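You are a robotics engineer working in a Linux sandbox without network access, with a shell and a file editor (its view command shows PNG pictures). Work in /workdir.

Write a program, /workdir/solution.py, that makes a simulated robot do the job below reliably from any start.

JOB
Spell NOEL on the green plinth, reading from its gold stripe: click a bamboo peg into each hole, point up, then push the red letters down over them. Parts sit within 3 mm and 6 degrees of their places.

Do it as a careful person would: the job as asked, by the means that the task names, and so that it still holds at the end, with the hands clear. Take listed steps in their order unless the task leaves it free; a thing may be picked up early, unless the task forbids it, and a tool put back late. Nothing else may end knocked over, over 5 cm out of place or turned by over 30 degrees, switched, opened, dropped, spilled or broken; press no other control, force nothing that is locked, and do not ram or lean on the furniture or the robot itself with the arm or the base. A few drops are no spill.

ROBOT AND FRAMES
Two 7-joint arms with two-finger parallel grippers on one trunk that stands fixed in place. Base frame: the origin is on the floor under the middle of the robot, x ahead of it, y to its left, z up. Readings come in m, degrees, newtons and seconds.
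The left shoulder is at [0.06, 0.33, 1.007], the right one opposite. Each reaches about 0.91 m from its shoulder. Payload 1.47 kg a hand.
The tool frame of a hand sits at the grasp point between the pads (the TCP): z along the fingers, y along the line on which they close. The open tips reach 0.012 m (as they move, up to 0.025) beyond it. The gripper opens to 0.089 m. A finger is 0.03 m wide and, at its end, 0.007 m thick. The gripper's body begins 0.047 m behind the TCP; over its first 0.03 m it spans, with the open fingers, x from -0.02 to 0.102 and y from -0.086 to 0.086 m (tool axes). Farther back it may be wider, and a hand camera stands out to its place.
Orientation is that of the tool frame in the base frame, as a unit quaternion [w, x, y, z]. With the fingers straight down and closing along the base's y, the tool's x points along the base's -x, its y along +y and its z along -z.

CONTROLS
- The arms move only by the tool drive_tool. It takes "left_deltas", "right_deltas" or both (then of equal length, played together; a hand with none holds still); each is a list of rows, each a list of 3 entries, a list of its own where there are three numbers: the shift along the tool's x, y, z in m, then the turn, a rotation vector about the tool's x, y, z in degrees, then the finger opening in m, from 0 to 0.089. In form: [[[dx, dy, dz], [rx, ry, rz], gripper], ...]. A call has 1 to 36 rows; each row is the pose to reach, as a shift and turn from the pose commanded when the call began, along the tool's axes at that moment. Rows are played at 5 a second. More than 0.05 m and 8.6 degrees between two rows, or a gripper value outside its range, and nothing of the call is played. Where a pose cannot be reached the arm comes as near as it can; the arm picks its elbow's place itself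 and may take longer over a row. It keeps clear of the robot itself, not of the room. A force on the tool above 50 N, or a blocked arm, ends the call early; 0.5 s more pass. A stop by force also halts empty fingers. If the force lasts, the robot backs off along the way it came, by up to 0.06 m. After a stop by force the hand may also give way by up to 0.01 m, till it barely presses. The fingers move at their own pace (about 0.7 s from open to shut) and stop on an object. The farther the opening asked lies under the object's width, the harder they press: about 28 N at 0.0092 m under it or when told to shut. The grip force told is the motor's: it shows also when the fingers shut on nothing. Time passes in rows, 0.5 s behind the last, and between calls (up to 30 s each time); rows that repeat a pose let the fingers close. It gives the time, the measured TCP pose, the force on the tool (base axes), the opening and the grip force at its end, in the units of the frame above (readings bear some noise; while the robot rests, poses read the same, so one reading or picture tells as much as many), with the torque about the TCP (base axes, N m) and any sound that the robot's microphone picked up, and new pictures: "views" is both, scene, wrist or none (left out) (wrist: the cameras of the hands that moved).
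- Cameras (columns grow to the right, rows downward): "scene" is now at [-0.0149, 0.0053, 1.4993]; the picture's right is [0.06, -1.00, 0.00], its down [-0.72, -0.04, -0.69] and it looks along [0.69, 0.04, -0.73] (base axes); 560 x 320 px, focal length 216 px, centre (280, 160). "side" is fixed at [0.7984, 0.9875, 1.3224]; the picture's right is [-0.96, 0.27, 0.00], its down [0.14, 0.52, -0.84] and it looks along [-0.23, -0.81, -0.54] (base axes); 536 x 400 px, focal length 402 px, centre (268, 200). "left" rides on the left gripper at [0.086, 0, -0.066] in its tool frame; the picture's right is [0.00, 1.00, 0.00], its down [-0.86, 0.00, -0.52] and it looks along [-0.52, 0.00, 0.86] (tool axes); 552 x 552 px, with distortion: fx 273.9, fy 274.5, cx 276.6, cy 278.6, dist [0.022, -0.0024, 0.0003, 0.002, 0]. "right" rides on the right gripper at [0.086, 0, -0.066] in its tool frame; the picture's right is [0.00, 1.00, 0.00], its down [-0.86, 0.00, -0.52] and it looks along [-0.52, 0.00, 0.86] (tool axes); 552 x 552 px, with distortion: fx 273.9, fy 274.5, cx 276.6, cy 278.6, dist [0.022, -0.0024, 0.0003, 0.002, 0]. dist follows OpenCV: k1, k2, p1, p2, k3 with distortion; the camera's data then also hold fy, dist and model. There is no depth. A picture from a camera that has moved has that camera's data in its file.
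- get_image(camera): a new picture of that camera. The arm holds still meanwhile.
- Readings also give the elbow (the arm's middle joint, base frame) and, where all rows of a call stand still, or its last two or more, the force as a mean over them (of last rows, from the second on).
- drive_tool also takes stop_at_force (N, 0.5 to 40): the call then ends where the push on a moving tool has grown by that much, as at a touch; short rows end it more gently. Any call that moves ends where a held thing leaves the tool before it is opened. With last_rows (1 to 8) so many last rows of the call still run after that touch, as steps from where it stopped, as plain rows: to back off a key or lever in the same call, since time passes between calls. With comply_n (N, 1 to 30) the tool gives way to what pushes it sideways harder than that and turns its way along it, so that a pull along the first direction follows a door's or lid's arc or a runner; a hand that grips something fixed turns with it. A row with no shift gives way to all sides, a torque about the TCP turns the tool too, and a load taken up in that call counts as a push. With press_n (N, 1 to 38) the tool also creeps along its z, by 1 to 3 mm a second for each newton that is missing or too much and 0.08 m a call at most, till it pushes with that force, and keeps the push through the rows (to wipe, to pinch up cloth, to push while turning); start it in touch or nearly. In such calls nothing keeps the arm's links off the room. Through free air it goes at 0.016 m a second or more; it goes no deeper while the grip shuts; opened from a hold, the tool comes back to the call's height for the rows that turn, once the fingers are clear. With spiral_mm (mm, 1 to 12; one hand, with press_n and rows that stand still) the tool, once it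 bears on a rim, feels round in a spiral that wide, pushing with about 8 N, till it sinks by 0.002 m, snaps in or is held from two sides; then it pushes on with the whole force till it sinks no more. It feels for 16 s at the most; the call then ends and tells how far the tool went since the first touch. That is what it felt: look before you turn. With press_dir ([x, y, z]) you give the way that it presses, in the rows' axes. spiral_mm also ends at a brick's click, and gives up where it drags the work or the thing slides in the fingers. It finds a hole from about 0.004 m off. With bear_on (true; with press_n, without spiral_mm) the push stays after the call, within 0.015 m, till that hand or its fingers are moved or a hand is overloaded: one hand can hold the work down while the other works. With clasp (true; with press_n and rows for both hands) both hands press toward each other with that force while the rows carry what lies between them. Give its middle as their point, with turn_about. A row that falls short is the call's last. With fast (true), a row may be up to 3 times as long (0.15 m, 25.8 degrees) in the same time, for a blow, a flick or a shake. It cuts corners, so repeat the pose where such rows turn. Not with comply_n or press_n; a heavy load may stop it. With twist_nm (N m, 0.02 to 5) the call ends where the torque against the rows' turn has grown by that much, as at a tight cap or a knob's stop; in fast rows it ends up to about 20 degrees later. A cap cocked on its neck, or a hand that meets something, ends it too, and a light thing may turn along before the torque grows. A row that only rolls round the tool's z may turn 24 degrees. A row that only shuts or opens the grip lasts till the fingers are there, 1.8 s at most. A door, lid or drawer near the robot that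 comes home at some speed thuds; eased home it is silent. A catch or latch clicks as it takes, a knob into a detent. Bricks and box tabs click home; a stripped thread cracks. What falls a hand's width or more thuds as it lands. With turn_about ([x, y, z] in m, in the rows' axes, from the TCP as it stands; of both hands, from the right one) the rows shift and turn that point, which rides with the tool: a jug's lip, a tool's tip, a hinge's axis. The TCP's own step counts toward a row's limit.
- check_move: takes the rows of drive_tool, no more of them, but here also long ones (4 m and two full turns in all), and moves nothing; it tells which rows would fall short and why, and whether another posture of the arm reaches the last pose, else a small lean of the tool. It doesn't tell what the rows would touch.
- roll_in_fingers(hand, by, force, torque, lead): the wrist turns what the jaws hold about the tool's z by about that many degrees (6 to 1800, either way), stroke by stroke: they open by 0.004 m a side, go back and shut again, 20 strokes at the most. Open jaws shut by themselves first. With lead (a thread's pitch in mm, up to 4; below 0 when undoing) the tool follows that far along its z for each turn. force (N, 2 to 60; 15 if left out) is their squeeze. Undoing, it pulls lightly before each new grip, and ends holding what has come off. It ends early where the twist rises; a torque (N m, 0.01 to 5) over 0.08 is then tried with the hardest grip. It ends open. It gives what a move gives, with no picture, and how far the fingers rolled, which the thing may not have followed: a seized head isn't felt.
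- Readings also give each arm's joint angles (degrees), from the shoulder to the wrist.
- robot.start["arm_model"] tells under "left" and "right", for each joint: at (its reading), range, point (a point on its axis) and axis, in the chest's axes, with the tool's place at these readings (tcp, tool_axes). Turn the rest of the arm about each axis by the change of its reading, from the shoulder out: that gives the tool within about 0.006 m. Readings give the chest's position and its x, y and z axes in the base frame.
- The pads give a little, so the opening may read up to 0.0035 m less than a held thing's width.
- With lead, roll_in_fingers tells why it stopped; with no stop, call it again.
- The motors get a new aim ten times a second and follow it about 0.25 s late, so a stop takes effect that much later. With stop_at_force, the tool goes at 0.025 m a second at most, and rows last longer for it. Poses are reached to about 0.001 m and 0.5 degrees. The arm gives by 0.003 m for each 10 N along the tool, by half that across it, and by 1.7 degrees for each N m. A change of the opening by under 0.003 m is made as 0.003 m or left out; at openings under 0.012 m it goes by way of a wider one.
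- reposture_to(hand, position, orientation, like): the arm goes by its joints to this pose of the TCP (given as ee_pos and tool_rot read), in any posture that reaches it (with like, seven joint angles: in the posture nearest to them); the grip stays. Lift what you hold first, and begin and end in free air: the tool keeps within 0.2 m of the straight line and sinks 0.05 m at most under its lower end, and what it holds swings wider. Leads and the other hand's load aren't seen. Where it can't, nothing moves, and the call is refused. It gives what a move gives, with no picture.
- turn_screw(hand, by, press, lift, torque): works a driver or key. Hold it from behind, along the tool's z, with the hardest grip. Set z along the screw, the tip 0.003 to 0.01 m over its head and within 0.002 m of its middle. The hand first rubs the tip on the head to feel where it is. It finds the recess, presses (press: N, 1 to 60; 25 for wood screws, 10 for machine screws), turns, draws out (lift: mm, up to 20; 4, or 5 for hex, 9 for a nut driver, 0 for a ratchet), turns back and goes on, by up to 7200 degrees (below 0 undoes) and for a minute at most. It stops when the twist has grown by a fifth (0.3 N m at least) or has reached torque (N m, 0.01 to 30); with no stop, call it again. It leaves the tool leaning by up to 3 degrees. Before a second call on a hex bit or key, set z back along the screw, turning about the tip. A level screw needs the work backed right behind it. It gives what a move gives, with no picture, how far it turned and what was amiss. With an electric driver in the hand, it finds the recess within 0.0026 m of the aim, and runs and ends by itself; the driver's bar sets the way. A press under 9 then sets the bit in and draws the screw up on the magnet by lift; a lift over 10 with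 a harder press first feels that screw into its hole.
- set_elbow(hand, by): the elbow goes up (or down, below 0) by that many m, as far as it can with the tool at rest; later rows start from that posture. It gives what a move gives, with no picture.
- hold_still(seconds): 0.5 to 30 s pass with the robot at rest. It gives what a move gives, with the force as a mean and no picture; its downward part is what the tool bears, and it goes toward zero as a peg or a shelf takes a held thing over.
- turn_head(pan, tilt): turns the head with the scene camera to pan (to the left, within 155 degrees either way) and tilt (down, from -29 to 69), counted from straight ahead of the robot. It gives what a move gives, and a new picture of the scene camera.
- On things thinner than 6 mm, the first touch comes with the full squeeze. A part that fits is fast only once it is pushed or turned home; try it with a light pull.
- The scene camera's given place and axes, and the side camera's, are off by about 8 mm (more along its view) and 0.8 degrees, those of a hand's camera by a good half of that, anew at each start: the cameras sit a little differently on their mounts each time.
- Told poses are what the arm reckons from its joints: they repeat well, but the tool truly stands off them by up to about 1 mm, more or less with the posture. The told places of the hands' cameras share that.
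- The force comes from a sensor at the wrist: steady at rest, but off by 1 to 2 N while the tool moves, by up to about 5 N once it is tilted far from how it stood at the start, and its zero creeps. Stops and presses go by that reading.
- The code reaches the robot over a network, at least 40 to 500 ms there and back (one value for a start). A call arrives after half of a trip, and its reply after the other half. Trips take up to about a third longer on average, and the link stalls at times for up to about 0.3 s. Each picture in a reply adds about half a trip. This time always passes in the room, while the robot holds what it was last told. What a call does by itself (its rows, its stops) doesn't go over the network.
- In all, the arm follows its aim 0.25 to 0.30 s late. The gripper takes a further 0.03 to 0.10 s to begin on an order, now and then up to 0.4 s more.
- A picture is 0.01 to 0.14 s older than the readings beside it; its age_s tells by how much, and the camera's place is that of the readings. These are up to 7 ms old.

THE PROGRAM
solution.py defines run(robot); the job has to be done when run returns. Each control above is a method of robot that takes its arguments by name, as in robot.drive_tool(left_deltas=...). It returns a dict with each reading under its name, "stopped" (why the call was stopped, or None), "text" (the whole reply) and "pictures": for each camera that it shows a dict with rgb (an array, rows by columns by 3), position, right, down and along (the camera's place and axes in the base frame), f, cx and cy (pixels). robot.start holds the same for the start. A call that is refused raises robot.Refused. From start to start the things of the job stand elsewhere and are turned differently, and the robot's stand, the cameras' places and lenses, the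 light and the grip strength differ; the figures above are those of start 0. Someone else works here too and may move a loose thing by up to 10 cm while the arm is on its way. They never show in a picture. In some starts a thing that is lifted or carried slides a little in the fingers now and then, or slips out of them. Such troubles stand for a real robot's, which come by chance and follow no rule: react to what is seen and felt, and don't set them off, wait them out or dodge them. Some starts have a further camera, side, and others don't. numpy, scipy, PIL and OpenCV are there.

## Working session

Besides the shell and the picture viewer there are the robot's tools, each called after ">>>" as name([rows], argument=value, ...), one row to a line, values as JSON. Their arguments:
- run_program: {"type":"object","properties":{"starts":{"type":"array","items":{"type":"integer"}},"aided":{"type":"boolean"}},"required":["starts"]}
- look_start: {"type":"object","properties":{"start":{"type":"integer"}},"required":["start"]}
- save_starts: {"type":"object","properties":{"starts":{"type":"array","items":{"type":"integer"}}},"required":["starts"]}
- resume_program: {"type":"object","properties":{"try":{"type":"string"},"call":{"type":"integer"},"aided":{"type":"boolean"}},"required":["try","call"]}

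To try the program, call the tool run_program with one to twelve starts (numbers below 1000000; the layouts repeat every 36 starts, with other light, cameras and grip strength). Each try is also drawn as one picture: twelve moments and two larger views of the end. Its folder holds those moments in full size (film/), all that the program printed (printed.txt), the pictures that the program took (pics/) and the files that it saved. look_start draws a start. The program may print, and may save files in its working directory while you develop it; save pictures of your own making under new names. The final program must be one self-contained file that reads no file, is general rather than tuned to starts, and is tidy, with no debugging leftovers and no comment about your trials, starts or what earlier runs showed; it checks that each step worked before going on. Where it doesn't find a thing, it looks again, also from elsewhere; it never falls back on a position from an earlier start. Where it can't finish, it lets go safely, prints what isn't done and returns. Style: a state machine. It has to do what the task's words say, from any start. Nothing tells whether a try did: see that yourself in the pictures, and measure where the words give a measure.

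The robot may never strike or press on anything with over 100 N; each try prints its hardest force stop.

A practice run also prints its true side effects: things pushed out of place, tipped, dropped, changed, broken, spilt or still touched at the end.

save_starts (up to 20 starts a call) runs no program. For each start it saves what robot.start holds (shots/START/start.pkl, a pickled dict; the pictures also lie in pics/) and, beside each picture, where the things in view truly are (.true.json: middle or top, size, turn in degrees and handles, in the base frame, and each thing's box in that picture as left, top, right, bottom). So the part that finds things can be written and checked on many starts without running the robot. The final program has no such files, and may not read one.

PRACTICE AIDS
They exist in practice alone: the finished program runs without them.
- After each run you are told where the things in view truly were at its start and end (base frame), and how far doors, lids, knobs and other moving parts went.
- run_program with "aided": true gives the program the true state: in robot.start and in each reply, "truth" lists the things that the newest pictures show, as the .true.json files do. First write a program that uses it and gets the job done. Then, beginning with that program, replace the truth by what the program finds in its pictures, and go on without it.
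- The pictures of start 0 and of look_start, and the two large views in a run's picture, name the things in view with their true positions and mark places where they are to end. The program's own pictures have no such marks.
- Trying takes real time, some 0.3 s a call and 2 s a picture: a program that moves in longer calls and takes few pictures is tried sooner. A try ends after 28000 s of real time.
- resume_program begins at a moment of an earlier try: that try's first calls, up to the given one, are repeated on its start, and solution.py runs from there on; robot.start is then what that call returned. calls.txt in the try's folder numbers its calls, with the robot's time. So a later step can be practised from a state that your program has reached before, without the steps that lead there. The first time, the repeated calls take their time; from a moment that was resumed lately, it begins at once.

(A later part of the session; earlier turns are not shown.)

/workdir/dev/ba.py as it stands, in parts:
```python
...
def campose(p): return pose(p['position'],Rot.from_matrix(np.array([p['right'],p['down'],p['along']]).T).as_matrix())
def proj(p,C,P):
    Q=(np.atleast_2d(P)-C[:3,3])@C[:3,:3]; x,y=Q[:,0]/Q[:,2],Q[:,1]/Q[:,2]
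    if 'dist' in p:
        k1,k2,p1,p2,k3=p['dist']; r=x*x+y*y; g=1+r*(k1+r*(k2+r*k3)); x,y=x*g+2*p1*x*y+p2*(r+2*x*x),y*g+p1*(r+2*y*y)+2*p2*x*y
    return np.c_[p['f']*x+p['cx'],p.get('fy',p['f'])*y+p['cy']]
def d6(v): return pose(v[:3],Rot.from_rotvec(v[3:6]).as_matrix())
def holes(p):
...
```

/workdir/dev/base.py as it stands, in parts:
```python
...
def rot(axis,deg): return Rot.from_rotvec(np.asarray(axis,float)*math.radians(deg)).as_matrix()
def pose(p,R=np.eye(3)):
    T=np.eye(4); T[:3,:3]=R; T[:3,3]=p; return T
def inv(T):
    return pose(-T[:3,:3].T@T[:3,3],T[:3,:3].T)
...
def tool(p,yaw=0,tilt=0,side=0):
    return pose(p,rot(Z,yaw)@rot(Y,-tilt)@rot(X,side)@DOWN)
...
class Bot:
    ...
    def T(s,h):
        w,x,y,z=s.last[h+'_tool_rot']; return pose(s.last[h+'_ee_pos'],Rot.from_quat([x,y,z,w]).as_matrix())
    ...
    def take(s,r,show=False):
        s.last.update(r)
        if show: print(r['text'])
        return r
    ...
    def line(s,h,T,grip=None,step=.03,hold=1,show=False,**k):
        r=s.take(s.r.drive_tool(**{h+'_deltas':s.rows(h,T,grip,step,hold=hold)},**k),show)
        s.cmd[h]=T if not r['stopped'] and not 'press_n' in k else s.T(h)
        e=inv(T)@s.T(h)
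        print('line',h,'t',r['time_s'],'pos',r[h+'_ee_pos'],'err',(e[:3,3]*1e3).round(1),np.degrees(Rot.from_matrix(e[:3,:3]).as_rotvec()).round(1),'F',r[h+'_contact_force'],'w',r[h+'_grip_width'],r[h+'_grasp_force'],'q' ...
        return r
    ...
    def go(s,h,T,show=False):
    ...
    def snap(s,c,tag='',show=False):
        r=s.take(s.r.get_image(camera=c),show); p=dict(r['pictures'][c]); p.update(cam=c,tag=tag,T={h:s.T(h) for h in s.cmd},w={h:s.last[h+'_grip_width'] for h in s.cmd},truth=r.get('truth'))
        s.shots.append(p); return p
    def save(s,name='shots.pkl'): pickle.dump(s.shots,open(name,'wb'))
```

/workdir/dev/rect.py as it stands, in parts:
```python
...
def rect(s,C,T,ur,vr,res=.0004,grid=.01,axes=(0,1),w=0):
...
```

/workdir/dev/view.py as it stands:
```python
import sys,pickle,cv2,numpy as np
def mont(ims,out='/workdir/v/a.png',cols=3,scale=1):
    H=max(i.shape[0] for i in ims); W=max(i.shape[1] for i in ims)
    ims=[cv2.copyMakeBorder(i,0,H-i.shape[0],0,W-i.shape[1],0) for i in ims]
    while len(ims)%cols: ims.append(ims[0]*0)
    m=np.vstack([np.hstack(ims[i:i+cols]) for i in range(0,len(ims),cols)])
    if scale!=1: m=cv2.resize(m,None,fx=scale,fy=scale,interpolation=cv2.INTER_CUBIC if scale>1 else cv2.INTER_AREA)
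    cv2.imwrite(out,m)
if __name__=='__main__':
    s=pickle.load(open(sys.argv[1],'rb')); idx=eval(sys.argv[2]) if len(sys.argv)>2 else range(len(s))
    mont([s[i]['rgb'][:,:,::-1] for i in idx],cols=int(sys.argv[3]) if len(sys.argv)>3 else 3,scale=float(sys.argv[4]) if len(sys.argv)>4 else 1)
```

View /workdir/v/a.png

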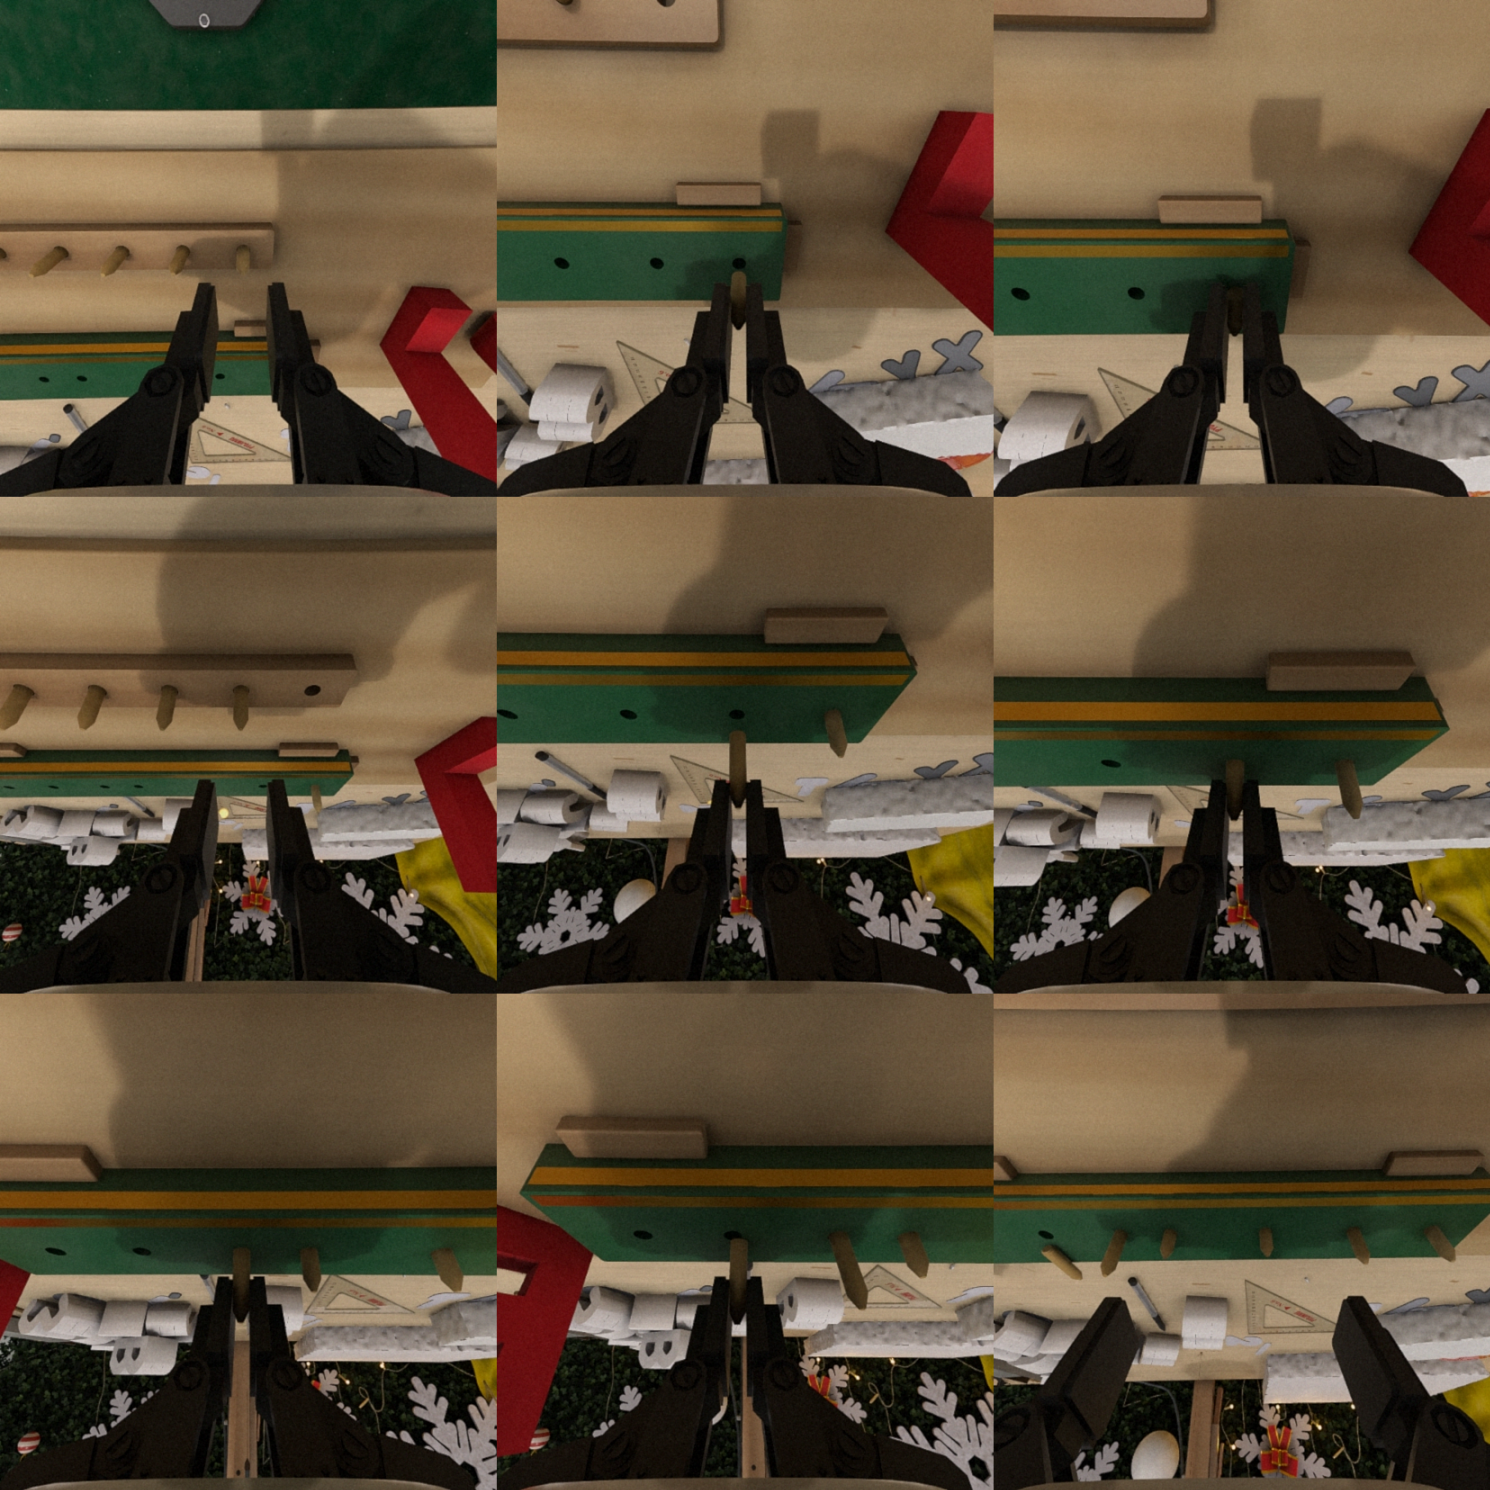

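```bash
cd /workdir; cat > dev/e4.py <<'E'
def look(p,t,roll=0):
    p=np.array(p,float); z=np.array(t,float)-p; z/=np.linalg.norm(z); x=np.cross(z,Z); x/=np.linalg.norm(x)
    C=pose(p,np.array([x,np.cross(z,x),z]).T@rot(Z,roll))
    return C@inv(pose([.086,0,-.066],np.array([[0,1,0],[-.8562,0,-.5166],[-.5166,0,.8562]]).T))
def run(robot):
    b=Bot(robot)
    tr={t['name'][-1]:t for t in robot.start['truth'] if 'tall' in t['name']}
    b.go('right',tool([.40,-.45,1.05],20)); b.go('left',tool([.40,.45,1.05],-20))
    for h,park in (('left',tool([.40,.45,1.05],-20)),('right',tool([.40,-.45,1.05],20))):
        for p,yaw,tilt in [([.6,0,.96],0,0),([.6,0,.96],-80,0),([.6,0,.96],-170,0),([.6,0.0,.96],80,0),([.55,0,.96],0,20)]:
            if b.go(h,tool(p,yaw,tilt)): b.snap(h,'pl')
        b.go(h,park)
    for k,h,o in (('l','left','right'),('e','right','left'),('n','right','left'),('o','left','right')):
        t=tr[k]; c=np.array(t['centre']); yaw=t['yaw']
        sg=1 if h=='left' else -1
        L=pose(c,rot(Z,yaw))
        for dy in (0,180):
            G=tool(c+[0,0,.055-.012],yaw+dy)
            if k=='l': G[:3,3]+=L[:3,0]*-.025
            if b.go(h,pose([0,0,.12])@G): break
        b.snap(h,'top'+k)
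        b.line(h,G,grip=.06); b.line(h,G,grip=0,hold=4); Gr=inv(b.T(h))@L
        b.line(h,pose([0,0,.16])@G)
        r=b.take(robot.hold_still(seconds=1)); print(k,'weight',r[h+'_contact_force'],r[h+'_ft_torque'])
        b.go(h,tool([.52,sg*.05,1.06],0))
        for cp in ([.50,-sg*.12,1.02],[.50,-sg*.12,.94]):
            if b.go(o,look(cp,[.52,sg*.05,1.02],180)): b.snap(o,k)['L']=b.T(h)@Gr
        b.go(o,tool([.40,-sg*.45,1.05],sg*20))
        b.go(h,tool([.52,sg*.05,1.06],0,0,-sg*75)); 
        if b.go(o,look([.52,-sg*.2,1.1],[.52,0,1.04],180)): b.snap(o,k+'b')['L']=b.T(h)@Gr
        b.go(o,tool([.40,-sg*.45,1.05],sg*20))
        b.go(h,pose([0,0,.16])@G); b.line(h,pose([0,0,.002])@G); b.line(h,pose([0,0,.002])@G,grip=.06,hold=3); b.line(h,pose([0,0,.16])@G); b.go(h,tool([.40,sg*.45,1.05],-sg*20))
    b.save()
E
cat dev/base.py dev/e4.py > solution.py; cat runs/006_start2/calls.txt | sed -n 30,45p
```

```text
30 50.5 s drive_tool
31 52.6 s drive_tool
32 52.7 s get_image
33 54.5 s drive_tool
34 56.1 s drive_tool
35 57.9 s drive_tool
36 59.6 s drive_tool
37 59.7 s get_image
38 60.9 s drive_tool
39 64.8 s drive_tool
40 64.9 s get_image
41 66.5 s drive_tool
42 68.5 s drive_tool
43 70.6 s drive_tool
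44 70.7 s get_image
45 72.5 s drive_tool
```

>>> run_program(starts=[2], aided=true)

```text
start 2: the program ran to its end; ended at 226 s after 108 calls; force stops 0; side effects: none; picture: runs/007_start2/film.png
truly, at the start (base frame, m): tall letter n middle [0.488, -0.346, 0.807], turned 132.0 degrees; tall letter o middle [0.561, 0.326, 0.807], turned 79.0 degrees; tall letter e middle [0.625, -0.249, 0.807], turned -139.0 degrees; tall letter l middle [0.552, 0.243, 0.807], turned 174.0 degrees; bamboo peg middle [0.475, 0.1, 0.771], turned -90.0 degrees; bamboo peg middle [0.475, 0.06, 0.771], turned -90.0 degrees; bamboo peg middle [0.475, 0.02, 0.771], turned -90.0 degrees; bamboo peg middle [0.475, -0.02, 0.771], turned -90.0 degrees; bamboo peg middle [0.475, -0.06, 0.771], turned -90.0 degrees; bamboo peg middle [0.475, -0.1, 0.771], turned -90.0 degrees; bamboo peg middle [0.475, -0.14, 0.771], turned -90.0 degrees; sign plinth middle [0.595, -0.02, 0.764], turned -90.0 degrees; sign kit board middle [0.535, -0.02, 0.752], turned -90.0 degrees; foam letter b middle [0.783, -0.044, 0.761], turned 171.0 degrees; number one template middle [0.803, 0.166, 0.74], turned -90.0 degrees; set square middle [0.786, 0.091, 0.741], turned -178.0 degrees
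truly, at the end (base frame, m): tall letter n middle [0.458, -0.092, 0.794], turned -118.0 degrees; tall letter o middle [0.561, 0.325, 0.807], turned 79.0 degrees; tall letter e middle [0.625, -0.249, 0.807], turned -139.0 degrees; tall letter l middle [0.552, 0.243, 0.807], turned 174.0 degrees; bamboo peg middle [0.475, 0.1, 0.771], turned -90.0 degrees; bamboo peg middle [0.475, 0.06, 0.771], turned -90.0 degrees; bamboo peg middle [0.475, 0.02, 0.771], turned -90.0 degrees; bamboo peg middle [0.475, -0.02, 0.771], turned -90.0 degrees; bamboo peg middle [0.476, -0.059, 0.771], turned -82.0 degrees; bamboo peg middle [0.477, -0.102, 0.771], turned -81.0 degrees; bamboo peg middle [0.475, -0.14, 0.771], turned -90.0 degrees
truly, parts that move: first pink pin box lid turns from 0 (shut) to 95 (open) degrees: -0 at the start, -0 to -0 on the way, -0 at the end
.  -0.  77. 141.] q [-20.0, -23.1, 0.4, 125.9, 0.2, 77.3, 140.2] None
go left t 191.5 err [-1.  -0.1  0.1] [-0.1 -0.2  0.1] like [   0.    6.    0.  109.   -0.   65. -101.] q [-0.8, 6.0, 1.3, 109.3, -0.4, 64.8, -100.4] None
line left t 194.0 pos [0.5615, 0.3259, 0.85] err [ 0.  -0.5  0. ] [-0.1 -0.2  0.1] F [0.1, 0.3, -0.4] w 0.0601 0.1 q [-0.9, 14.5, 1.5, 119.2, -0.8, 46.4, -99.9] None
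line left t 195.9 pos [0.5615, 0.3256, 0.8511] err [ 0.3 -0.6 -1.1] [ 0.1 -0.3  0.1] F [1.2, 0.0, 2.4] w 0.0175 28.2 q [-0.9, 14.4, 1.5, 119.2, -0.8, 46.2, -99.9] None
line left t 197.9 pos [0.5608, 0.3256, 1.0097] err [0.4 0.1 0.3] [-0.1 -0.2  0.1] F [0.2, 0.3, -0.3] w 0.0175 27.9 q [-1.2, 4.6, 1.9, 104.3, -0.4, 71.1, -100.3] None
o weight [0.1, 0.3, -0.1] [-0.05, 0.01, 0.01]
go left t 201.2 err [-0.2 -0.3  0.1] [ 0.2 -0.1 -0.1] like [  28.   12.    4.   87.   -1.   81. -148.] q [29.1, 11.9, 2.6, 87.0, -0.5, 80.9, -148.2] None
go right t 203.5 err [-0.1  0.2 -0.1] [ 0.1  0.  -0.1] like [ 18.  -3.   0. 122.  70.  55.  74.] q [10.3, -3.0, 8.1, 121.8, 70.8, 55.5, 74.3] None
go right t 205.1 err [-0.4 -0.1 -0.3] [ 0.1 -0.   0.1] like [  1.   5.   7. 131.  96.  75.  44.] q [5.1, 5.3, 3.1, 131.0, 96.5, 75.1, 43.6] None
go right t 207.8 err [-0.1 -0.4  0. ] [ 0.  -0.2  0.1] like [-19. -23.  -0. 126.  -0.  77. 141.] q [-20.1, -23.2, 0.5, 126.0, 0.3, 77.0, 140.3] None
refused it found no way there; nothing moved
go right t 210.5 err [ 0.   0.2 -0.6] [-0.1  0.2  0. ] like [  7.  -2.   4. 107.  44.  72.  88.] q [3.6, -2.4, 7.1, 106.4, 43.9, 72.7, 88.3] None
go right t 213.2 err [-1.2  0.2  0.2] [-0.   0.1  0.1] like [-19. -23.  -0. 126.  -0.  77. 141.] q [-19.6, -22.9, 0.3, 125.7, 0.1, 77.2, 140.7] None
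go left t 215.1 err [-0.5  0.2  0.1] [-0.1  0.2 -0.1] like [   0.    5.    0.  104.   -0.   71. -101.] q [2.6, 4.8, -2.3, 104.2, 0.4, 71.3, -100.8] None
line left t 217.1 pos [0.5608, 0.326, 0.8517] err [0.  0.2 0.3] [-0.1  0.2  0.1] F [0.3, 0.3, -0.2] w 0.0175 27.8 q [2.1, 14.4, -1.8, 119.1, 0.9, 46.8, -101.3] None
line left t 218.9 pos [0.5609, 0.326, 0.8518] err [0.  0.1 0.2] [-0.1  0.2  0.1] F [0.3, 0.3, -0.1] w 0.0605 0.1 q [2.1, 14.3, -1.8, 119.1, 0.9, 46.8, -101.3] None
line left t 220.8 pos [0.561, 0.3263, 1.0103] err [-0.3  0.1 -0.3] [-0.1  0.2  0.1] F [0.0, 0.4, 0.0] w 0.0605 0.0 q [1.8, 4.7, -1.5, 104.2, 0.3, 71.3, -100.9] None
go left t 226.3 err [ 0.4 -0.1 -0.1] [-0.2 -0.2  0. ] like [-19. -23.  -0. 126.  -0.  77. 141.] q [-21.3, -23.3, 1.4, 126.1, 0.6, 77.0, 139.8] None
```

```bash
cd /workdir; grep -E "weight|refused|no ik| 2[0-9]\.[0-9] q" runs/007_start2/printed.txt | sed -e 's/ q \[[^]]*\]//' | cut -c1-200; python3 -c "
import pickle
print([(i,s['tag'],s['cam']) for i,s in enumerate(pickle.load(open('runs/007_start2/shots.pkl','rb')))])"; python3 dev/view.py runs/007_start2/shots.pkl "[i for i in range(len(s)) if s[i]['tag']!='pl']" 4 0.7
```

```text
line left t 73.3 pos [0.5768, 0.2403, 0.8508] err [-0.1  0.1 -0.8] [-0.  -0.1  0.1] F [0.1, -0.2, 2.7] w 0.0175 28.0 None
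line left t 75.2 pos [0.5764, 0.2405, 1.0096] err [-0.5 -0.1  0.4] [ 0.1 -0.1  0.1] F [-0.1, 0.4, 0.0] w 0.0175 28.0 None
l weight [-0.2, 0.3, 0.0] [-0.04, -0.02, 0.0]
refused it found no way there; nothing moved
line left t 98.5 pos [0.5767, 0.2399, 0.8519] err [-0.1  0.5  0.1] [-0.  -0.1  0.2] F [0.1, 0.3, 0.0] w 0.0175 28.3 None
line right t 114.2 pos [0.6249, -0.249, 0.8513] err [-0.1 -0.1 -1.3] [-0.1 -0.   0.1] F [0.4, -0.2, 2.6] w 0.0175 27.8 None
line right t 116.2 pos [0.6251, -0.2488, 1.0103] err [ 0.2 -0.1 -0.3] [-0.1 -0.   0.1] F [0.4, 0.3, 0.1] w 0.0175 27.7 None
e weight [0.2, -0.1, -0.3] [0.0, 0.02, 0.01]
refused it found no way there; nothing moved
line right t 137.7 pos [0.6247, -0.2492, 0.8519] err [-0.4 -0.   0.1] [-0.   0.1 -0.2] F [0.1, -0.3, -0.4] w 0.0175 28.1 None
line right t 151.8 pos [0.488, -0.3465, 0.8512] err [ 0.4  0.3 -1.2] [0.  0.1 0.2] F [1.2, -0.2, 2.1] w 0.0175 28.0 None
line right t 153.8 pos [0.4876, -0.3464, 1.01] err [0.  0.6 0. ] [-0.4  0.   0.2] F [-0.2, 0.1, -0.4] w 0.0175 28.0 None
n weight [-0.1, -0.1, -0.5] [0.0, -0.02, 0.02]
line right t 179.7 pos [0.4876, -0.3462, 0.8517] err [-0.1  0.4  0.3] [0.  0.  0.2] F [0.4, -0.3, -0.1] w 0.0 20.1 None
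line left t 195.9 pos [0.5615, 0.3256, 0.8511] err [ 0.3 -0.6 -1.1] [ 0.1 -0.3  0.1] F [1.2, 0.0, 2.4] w 0.0175 28.2 None
line left t 197.9 pos [0.5608, 0.3256, 1.0097] err [0.4 0.1 0.3] [-0.1 -0.2  0.1] F [0.2, 0.3, -0.3] w 0.0175 27.9 None
o weight [0.1, 0.3, -0.1] [-0.05, 0.01, 0.01]
refused it found no way there; nothing moved
line left t 217.1 pos [0.5608, 0.326, 0.8517] err [0.  0.2 0.3] [-0.1  0.2  0.1] F [0.3, 0.3, -0.2] w 0.0175 27.8 None
[(0, 'pl', 'left'), (1, 'pl', 'left'), (2, 'pl', 'left'), (3, 'pl', 'left'), (4, 'pl', 'left'), (5, 'pl', 'right'), (6, 'pl', 'right'), (7, 'pl', 'right'), (8, 'pl', 'right'), (9, 'pl', 'right'), (10, 'topl', 'left'), (11, 'l', 'right'), (12, 'l', 'right'), (13, 'lb', 'right'), (14, 'tope', 'right'), (15, 'e', 'left'), (16, 'e', 'left'), (17, 'eb', 'left'), (18, 'topn', 'right'), (19, 'n', 'left'), (20, 'n', 'left'), (21, 'nb', 'left'), (22, 'topo', 'left'), (23, 'o', 'right'), (24, 'o', 'right'), (25, 'ob', 'right')]
```

View /workdir/v/a.png

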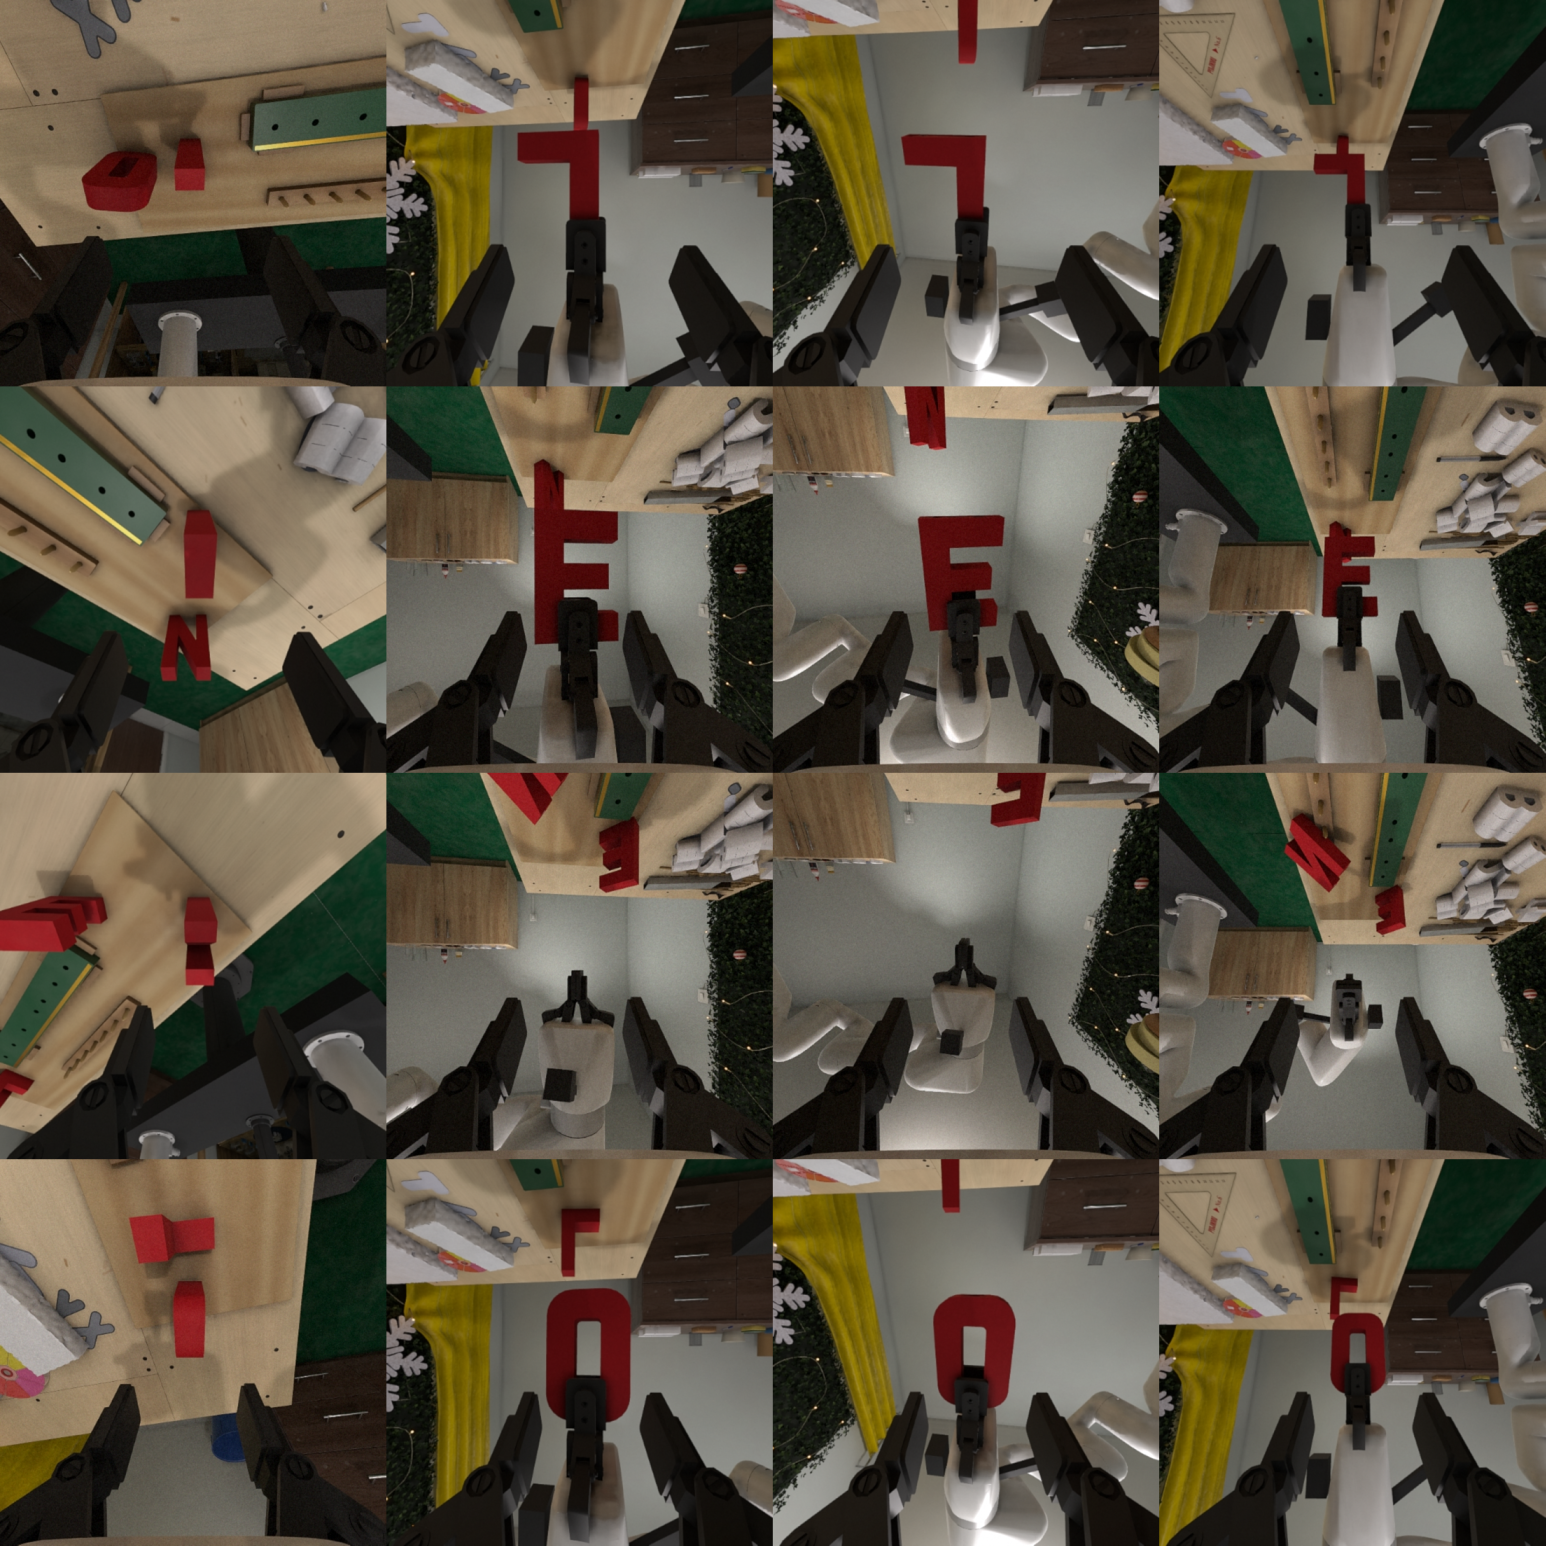

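```bash
cd /workdir; grep -A3 -B3 "n weight" runs/007_start2/printed.txt | cut -c1-420; cat > dev/r2.py <<'E'
import sys; sys.path.insert(0,'/workdir/dev')
from rect import *
S=pickle.load(open('runs/007_start2/shots.pkl','rb'))
H0=np.array([[.595,-.02+y,.776] for y in(-.1415,-.1005,-.052,-.02,.041,.098,.148)])
cal={}
for h in('left','right'):
  for mode in ('cam','tool'):
    SS=[s for s in S if s['tag']=='pl' and s['cam']==h]
    M=pose([.086,0,-.066],np.array([[0,1,0],[-.8562,0,-.5166],[-.5166,0,.8562]]).T)
    cp=campose if mode=='cam' else lambda s:s['T'][h]@M
    obs=[]
    for s in SS:
        hh=holes(s); u=proj(s,campose(s),H0); d=np.linalg.norm(u[:,None]-hh[None],axis=2)
        obs.append([(i,hh[d[i].argmin()]) for i in range(7) if d[i].min()<16])
    def res(v):
        H=np.c_[np.full(7,v[6]),v[8:15],np.full(7,v[7])]
        return np.concatenate([(proj(s,cp(s)@d6(v),H[[i for i,_ in o]])-.5-np.array([u for _,u in o])).ravel() for s,o in zip(SS,obs)]+[[(v[7]-.776)*1e4]])
    r=least_squares(res,np.r_[np.zeros(6),.595,.776,H0[:,1]],x_scale='jac'); v=r.x
    print(h,mode,[len(o) for o in obs],(v[:3]*1e3).round(1),np.degrees(v[3:6]).round(2),v[6:8].round(4),((v[8:15]+.02)*1e3).round(1),r.fun.std().round(2))
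    if mode=='cam': cal[h]=d6(v)
pickle.dump(cal,open('v/cal2.pkl','wb'))
ims=[]
for i in (11,15,23):
    s=S[i]; C=campose(s)@cal[s['cam']]; sg=np.sign((inv(s['L'])@C)[1,3])
    ims.append(rect(s,C,s['L'],(-.05,.05),(-.065,.065),res=.0002,axes=(0,2),w=sg*.015))
mont(ims)
E
python3 dev/r2.py
```

```text
line right t 149.9 pos [0.4881, -0.3466, 0.8497] err [0.5 0.3 0.3] [-0.3 -0.   0.2] F [0.3, 0.0, -0.2] w 0.0605 0.1 q [-1.1, 2.5, -1.1, 135.1, -0.2, 42.6, 46.1] None
line right t 151.8 pos [0.488, -0.3465, 0.8512] err [ 0.4  0.3 -1.2] [0.  0.1 0.2] F [1.2, -0.2, 2.1] w 0.0175 28.0 q [-1.1, 2.2, -1.1, 135.3, -0.1, 42.4, 46.0] None
line right t 153.8 pos [0.4876, -0.3464, 1.01] err [0.  0.6 0. ] [-0.4  0.   0.2] F [-0.2, 0.1, -0.4] w 0.0175 28.0 q [-1.1, -9.2, -0.9, 119.8, -0.4, 69.6, 46.2] None
n weight [-0.1, -0.1, -0.5] [0.0, -0.02, 0.02]
go right t 158.7 err [-12.4 -99.   11.1] [-0.2 -0.1 73.3] like [  32.   12.   -0.   87.    0.   81. -149.] q [12.7, 5.1, 8.7, 97.6, -0.7, 77.2, -85.3] stopped (right hand): the held thing left the tool; the commanded pose is now the measured one
go left t 160.8 err [-0.1  0.   0.8] [ 0.1 -0.2 -0. ] like [ 19.  -3.   0. 122.  70.  55.  74.] q [10.9, -2.8, 7.5, 121.8, 71.0, 55.6, 74.1] None
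go left t 162.3 err [ 0.4 -0.  -0.1] [ 0.1 -0.  -0. ] like [  1.   5.   8. 131.  96.  75.  44.] q [5.5, 5.5, 2.6, 130.8, 96.3, 75.3, 43.6] None
left cam [7, 6, 4, 3, 7] [2.5 0.5 4.6] [0.1  0.35 0.22] [0.5954 0.776 ] [-140.6  -99.9  -52.2  -20.4   41.2   97.9  147.7] 0.12
left tool [7, 6, 4, 3, 7] [3.3 1.1 0.2] [0.03 0.19 0.17] [0.5946 0.776 ] [-143.8 -102.4  -53.9  -21.6   41.    98.3  148.9] 0.18
right cam [7, 6, 5, 4, 7] [-7.1 -2.3  2.2] [ 0.39 -0.02 -0.29] [0.5936 0.776 ] [-143.3 -102.   -53.5  -21.1   41.5   99.   149.9] 0.15
right tool [7, 6, 5, 4, 7] [-6.9 -4.5  6.6] [ 0.15 -0.07 -0.28] [0.5948 0.776 ] [-140.6 -100.   -52.4  -20.8   40.8   97.2  146.9] 0.18
```

View /workdir/v/a.png

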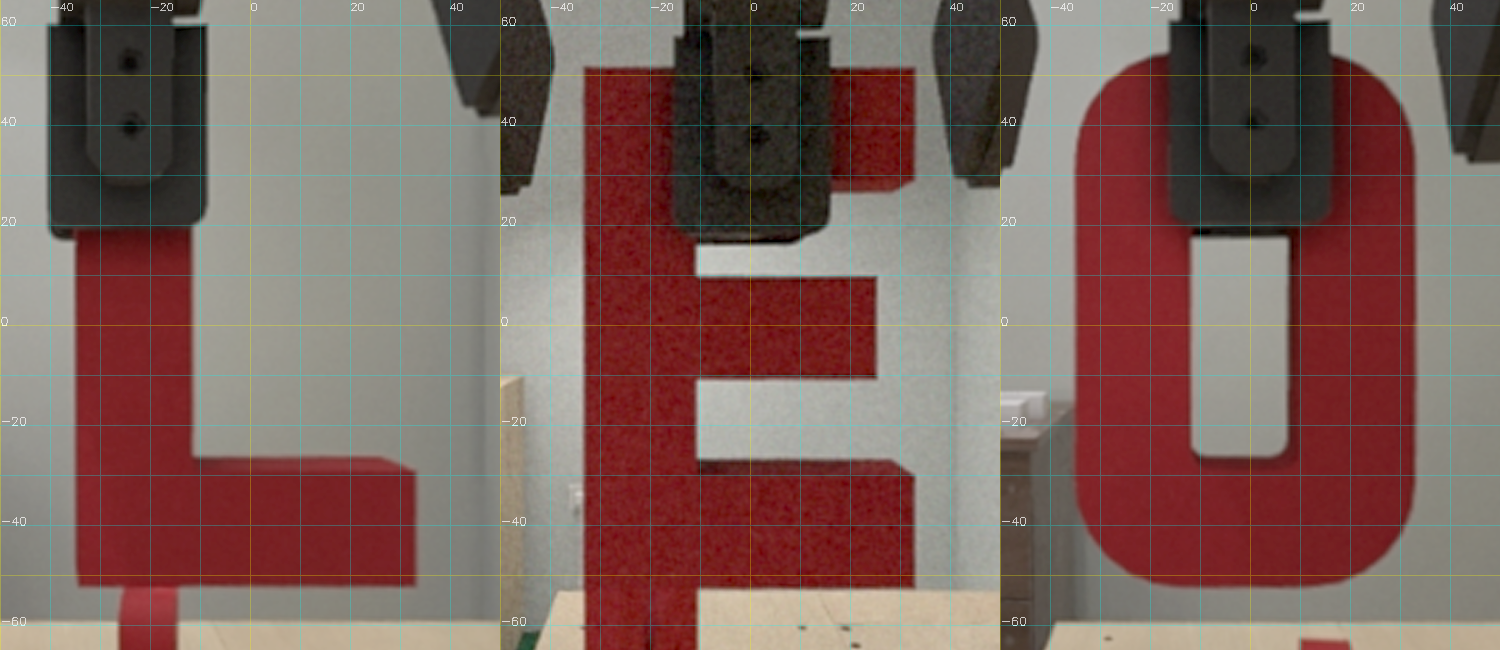

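```bash
cd /workdir
cat > dev/e5.py <<'E'
HY=np.array([148,98,41,-21,-53,-101,-142])*1e-3
def extra(r): print('   >>',{k:r[k] for k in r if not k.startswith(('left','right','chest','head')) and k not in('text','stopped','time_s','pictures','truth')})
def pegs(b,robot):
    b.go('right',tool([.40,-.45,1.05],20))
    b.go('left',tool([.5,.05,.9]))
    pl=[.595,-.02]
    for i in range(7):
        tilt=30
        t=math.radians(tilt); dep=.025*math.cos(t)+.015*math.sin(t)
        P=np.array([.475,.1-.04*i,.773+dep])
        b.line('left',tool(P+.04*Z,0,tilt),grip=.024,hold=3)
        b.line('left',tool(P,0,tilt),step=.01)
        b.line('left',tool(P,0,tilt),grip=0,hold=3); 
        b.line('left',tool(P+.04*Z,0,tilt),step=.01)
        H=np.array([pl[0],pl[1]+HY[i],.776+.021+dep])
        b.line('left',tool(H+.012*Z,0,tilt)); p=b.snap('left','held')
        for t in p['truth']:
            if t['name']=='sign plinth': pl=t['centre']
        H=np.array([pl[0],pl[1]+HY[i],.776+.021+dep])
        dn=b.cmd['left'][:3,:3].T@-Z
        b.line('left',tool(H+.002*Z,0,tilt),step=.005)
        r=b.line('left',b.cmd['left'],hold=15,press_n=22,press_dir=dn.tolist(),spiral_mm=4); extra(r); print('  depth',H[2]-r['left_ee_pos'][2])
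        b.line('left',b.cmd['left'],grip=.02,hold=3)
        T=b.cmd['left'].copy(); T[2,3]+=.05; b.line('left',T,step=.01)
    b.line('left',tool([.58,0,.97],0,20),grip=.089); p=b.snap('left','end'); print([t['centre'] for t in p['truth'] if 'peg' in t['name']])
def run(robot):
    b=Bot(robot); pegs(b,robot); b.save()
E
cat dev/base.py dev/e5.py > solution.py
```

```text
(no output)
```

>>> run_program(starts=[2], aided=true)

```text
start 2: the program ran to its end; ended at 135 s after 74 calls; force stops 1, the hardest at 50 N; side effects: none; picture: runs/008_start2/film.png
truly, at the start (base frame, m): tall letter n middle [0.488, -0.346, 0.807], turned 132.0 degrees; tall letter o middle [0.561, 0.326, 0.807], turned 79.0 degrees; tall letter e middle [0.625, -0.249, 0.807], turned -139.0 degrees; tall letter l middle [0.552, 0.243, 0.807], turned 174.0 degrees; bamboo peg middle [0.475, 0.1, 0.771], turned -90.0 degrees; bamboo peg middle [0.475, 0.06, 0.771], turned -90.0 degrees; bamboo peg middle [0.475, 0.02, 0.771], turned -90.0 degrees; bamboo peg middle [0.475, -0.02, 0.771], turned -90.0 degrees; bamboo peg middle [0.475, -0.06, 0.771], turned -90.0 degrees; bamboo peg middle [0.475, -0.1, 0.771], turned -90.0 degrees; bamboo peg middle [0.475, -0.14, 0.771], turned -90.0 degrees; sign plinth middle [0.595, -0.02, 0.764], turned -90.0 degrees; sign kit board middle [0.535, -0.02, 0.752], turned -90.0 degrees; foam letter b middle [0.783, -0.044, 0.761], turned 171.0 degrees; number one template middle [0.803, 0.166, 0.74], turned -90.0 degrees; set square middle [0.786, 0.091, 0.741], turned -178.0 degrees
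truly, at the end (base frame, m): tall letter n middle [0.488, -0.346, 0.807], turned 132.0 degrees; tall letter o middle [0.561, 0.326, 0.807], turned 79.0 degrees; tall letter e middle [0.625, -0.249, 0.807], turned -139.0 degrees; tall letter l middle [0.552, 0.243, 0.807], turned 174.0 degrees; bamboo peg middle [0.594, 0.128, 0.777], turned -90.0 degrees; bamboo peg middle [0.594, 0.078, 0.779], turned -91.0 degrees; bamboo peg middle [0.594, 0.021, 0.778], turned -90.0 degrees; bamboo peg middle [0.594, -0.041, 0.777], turned -91.0 degrees; bamboo peg middle [0.594, -0.073, 0.777], turned -94.0 degrees; bamboo peg middle [0.594, -0.121, 0.778], turned -90.0 degrees; bamboo peg middle [0.594, -0.162, 0.777], turned -90.0 degrees; sign plinth middle [0.594, -0.02, 0.764], turned -90.0 degrees; sign kit board middle [0.535, -0.02, 0.752], turned -90.0 degrees; foam letter b middle [0.783, -0.044, 0.761], turned 171.0 degrees; ballpoint pen middle [0.773, -0.113, 0.744], turned -180.0 degrees; set square middle [0.786, 0.091, 0.741], turned -178.0 degrees
6, -0.1216, 0.8543] err [0.1 0.1 0.6] [0. 0. 0.] F [0.4, 0.2, -0.6] w 0.0195 0.1 q [32.6, 40.6, 15.6, 86.5, -48.8, 41.6, -103.4] None
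line left t 117.3 pos [0.4758, -0.1403, 0.8415] err [-0.4 -0.3  1. ] [-0.2  0.1  0.1] F [0.4, -0.1, -0.6] w 0.0238 0.1 q [40.0, 30.7, 16.2, 103.4, -53.6, 40.7, -87.2] None
line left t 119.1 pos [0.475, -0.1404, 0.8017] err [ 0.2 -0.4  0.4] [-0.2  0.1  0.1] F [0.7, -0.4, -0.5] w 0.0238 0.1 q [41.4, 35.0, 14.1, 103.1, -57.8, 37.8, -82.6] None
line left t 120.7 pos [0.4751, -0.1403, 0.8017] err [ 0.1 -0.3  0.4] [-0.2  0.1  0.1] F [0.7, -0.4, -0.4] w 0.0082 27.4 q [41.4, 34.9, 14.1, 103.1, -57.8, 37.8, -82.6] None
line left t 122.4 pos [0.4757, -0.1403, 0.8417] err [-0.4 -0.3  0.7] [-0.2  0.1  0.2] F [0.2, 0.0, -0.8] w 0.0082 28.2 q [39.9, 30.7, 16.3, 103.4, -53.7, 40.8, -87.2] None
line left t 124.3 pos [0.5945, -0.1614, 0.8379] err [-0.3  0.6  0.5] [-0.2  0.1  0.1] F [0.4, -0.3, -0.4] w 0.0082 27.6 q [36.4, 47.7, 15.8, 77.1, -49.5, 44.9, -102.2] None
line left t 125.5 pos [0.5948, -0.1625, 0.8279] err [-0.6 -0.5  0.6] [-0.2  0.1  0.1] F [0.5, -0.1, -0.8] w 0.0082 27.8 q [36.7, 48.7, 15.4, 76.8, -50.0, 44.2, -101.6] None
line left t 128.8 pos [0.5946, -0.1622, 0.8047] err [11.2 -0.2 20.6] [-0.1 -0.3 -0.1] F [1.0, -0.6, 0.1] w 0.0082 27.7 q [37.3, 50.7, 14.2, 77.2, -51.6, 41.8, -99.2] stopped in row 14 (left hand): the force on the tool passed its limit at 50 N (the readings are from after the stop); the commanded pose is now the measured one
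   >> {'the left tool went since the first touch': [-0.0003, 0.0002, -0.0199], 'heard': 'snap', 'stops so far': '1, the hardest at 50 N', 'stopped in row 14 (left hand)': 'the force on the tool passed its limit at 50 N (the readings are from after the stop); the commanded pose is now the measured one'}
  depth 0.021450635094611092
line left t 130.4 pos [0.5946, -0.162, 0.805] err [-0.2  0.2 -0.3] [0. 0. 0.] F [0.7, 0.6, 0.4] w 0.0195 0.0 q [37.3, 50.6, 14.2, 77.2, -51.6, 41.9, -99.2] None
line left t 132.4 pos [0.5949, -0.1622, 0.8549] err [-0.4 -0.  -0. ] [ 0.  -0.   0.1] F [0.4, -0.2, -0.9] w 0.0195 0.0 q [36.3, 46.2, 16.3, 77.0, -48.8, 46.0, -103.0] None
line left t 134.6 pos [0.5802, -0.0001, 0.9704] err [-0.3 -0.1 -0.3] [ 0.2 -0.1  0.1] F [0.4, -0.2, -0.6] w 0.0889 0.1 q [12.2, 18.4, 26.6, 100.3, -26.5, 49.3, -128.6] None
[[0.594, 0.128, 0.777], [0.594, 0.078, 0.779], [0.594, 0.021, 0.778], [0.594, -0.041, 0.777], [0.594, -0.073, 0.777], [0.594, -0.121, 0.778], [0.594, -0.162, 0.777]]
```

```bash
cd /workdir; grep -E ">>|depth" runs/008_start2/printed.txt | cut -c1-400; tail -2 runs/008_start2/calls.txt
```

```text
   >> {'the left tool went since the first touch': [0.0, -0.0002, -0.0152], 'heard': 'snap', 'stopped in row 16 (left hand)': 'it sank and bears again, or is held from two sides; the commanded pose is now the measured one'}
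  depth 0.021350635094611103
   >> {'the left tool went since the first touch': [0.002, 0.0, -0.0143], 'stopped in row 16 (left hand)': 'it sank and bears again, or is held from two sides; the commanded pose is now the measured one'}
  depth 0.021250635094611114
   >> {'the left tool went since the first touch': [0.0016, -0.0002, -0.0139], 'heard': 'snap', 'stopped in row 16 (left hand)': 'it sank and bears again, or is held from two sides; the commanded pose is now the measured one'}
  depth 0.021250635094611114
   >> {'the left tool went since the first touch': [0.0007, 0.0001, -0.014], 'heard': 'snap', 'stopped in row 16 (left hand)': 'it sank and bears again, or is held from two sides; the commanded pose is now the measured one'}
  depth 0.021350635094611103
   >> {'the left tool went since the first touch': [-0.0002, -0.0001, -0.0197], 'heard': 'snap', 'stopped in row 16 (left hand)': 'it sank and bears again, or is held from two sides; the commanded pose is now the measured one'}
  depth 0.021250635094611114
   >> {'the left tool went since the first touch': [0.0003, -0.0005, -0.02], 'heard': 'snap', 'stopped in row 16 (left hand)': 'it sank and bears again, or is held from two sides; the commanded pose is now the measured one'}
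  depth 0.021250635094611114
   >> {'the left tool went since the first touch': [-0.0003, 0.0002, -0.0199], 'heard': 'snap', 'stops so far': '1, the hardest at 50 N', 'stopped in row 14 (left hand)': 'the force on the tool passed its limit at 50 N (the readings are from after the stop); the commanded pose is now the measured one'}
  depth 0.021450635094611092
73 134.6 s drive_tool
74 134.7 s get_image
```

```bash
cd /workdir; cat > dev/e6.py <<'E'
HY=np.array([148,98,41,-21,-53,-101,-142])*1e-3
def extra(r): print('   >>',{k:r[k] for k in r if not k.startswith(('left','right','chest','head','stopped')) and k not in('text','stopped','time_s','pictures','truth')})
def run(robot):
    b=Bot(robot); dep=.02915
    P=np.array([.594,.078,.798-.014+dep])
    b.line('left',tool(P+.04*Z,0,30),grip=.02); b.line('left',tool(P,0,30),step=.01); b.line('left',tool(P,0,30),grip=0,hold=3)
    for d in (2,4,6,8): extra(b.line('left',tool(P-d*.001*Z,0,30),step=.0005,hold=2))
    b.line('left',tool(P,0,30),grip=.02,hold=3); b.line('left',tool(P+.05*Z,0,30)); b.line('left',tool([.5,.2,1.0],0,30))
    tr={'n':([.488,-.346],132,.123,'right'),'o':([.561,.326],-101,.041,'left'),'e':([.625,-.249],-139,-.041,'right'),'l':([.552,.243],174,-.123,'left')}
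    for k in 'onel':
        c,yaw,ty,h=tr[k]; sg=1 if h=='left' else -1; print('LETTER',k)
        L=pose(c+[.807],rot(Z,yaw)); g=pose([0,0,0],rot(Z,90))@tool([0,.023 if k=='l' else 0,.055-(.04 if k=='o' else .028)+.0265],0,30)
        G=L@g
        if not b.go(h,pose([0,0,.14])@G): continue
        b.line(h,pose([0,0,.06])@G,grip=.05 if k=='l' else .089); b.snap(h,'pre'+k)
        b.line(h,G,step=.015); b.snap(h,'at'+k)['L']=L
        b.line(h,G,grip=0,hold=5); g=inv(L)@b.T(h); b.snap(h,'shut'+k)['L']=L
        b.line(h,pose([0,0,.13])@G)
        Tg=pose([.594,-.02+ty,.776+.055],rot(Z,-90))@g
        r=b.go(h,pose([0,0,.15])@Tg)
        if r is None or r['stopped']: break
        b.line(h,pose([0,0,.03])@Tg); b.snap(h,'hover'+k)['L']=b.T(h)@inv(g)
        for d in (16,12,8,4,2,0,-2,-4,-6,-8):
            r=b.line(h,pose([0,0,d*.001])@Tg,step=.001,hold=2); extra(r); print('   height',d,round((r[h+'_ee_pos'][2]-Tg[2,3])*1e3,1))
            if r[h+'_contact_force'][2]>28: break
        b.snap(h,'down'+k)
        b.line(h,b.T(h),grip=.034 if k=='l' else .078,hold=4); b.line(h,pose([0,0,.08])@Tg,step=.01); p=b.snap(h,'after'+k); print([(t['centre'],t['yaw'],t['tilt']) for t in p['truth'] if t['name']=='tall letter '+k])
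        b.line(h,pose([-.05,0,.14])@Tg); b.go(h,tool([.40,sg*.45,1.05],-sg*20))
    b.save()
E
cat dev/base.py dev/e6.py > solution.py
```

```text
(no output)
```

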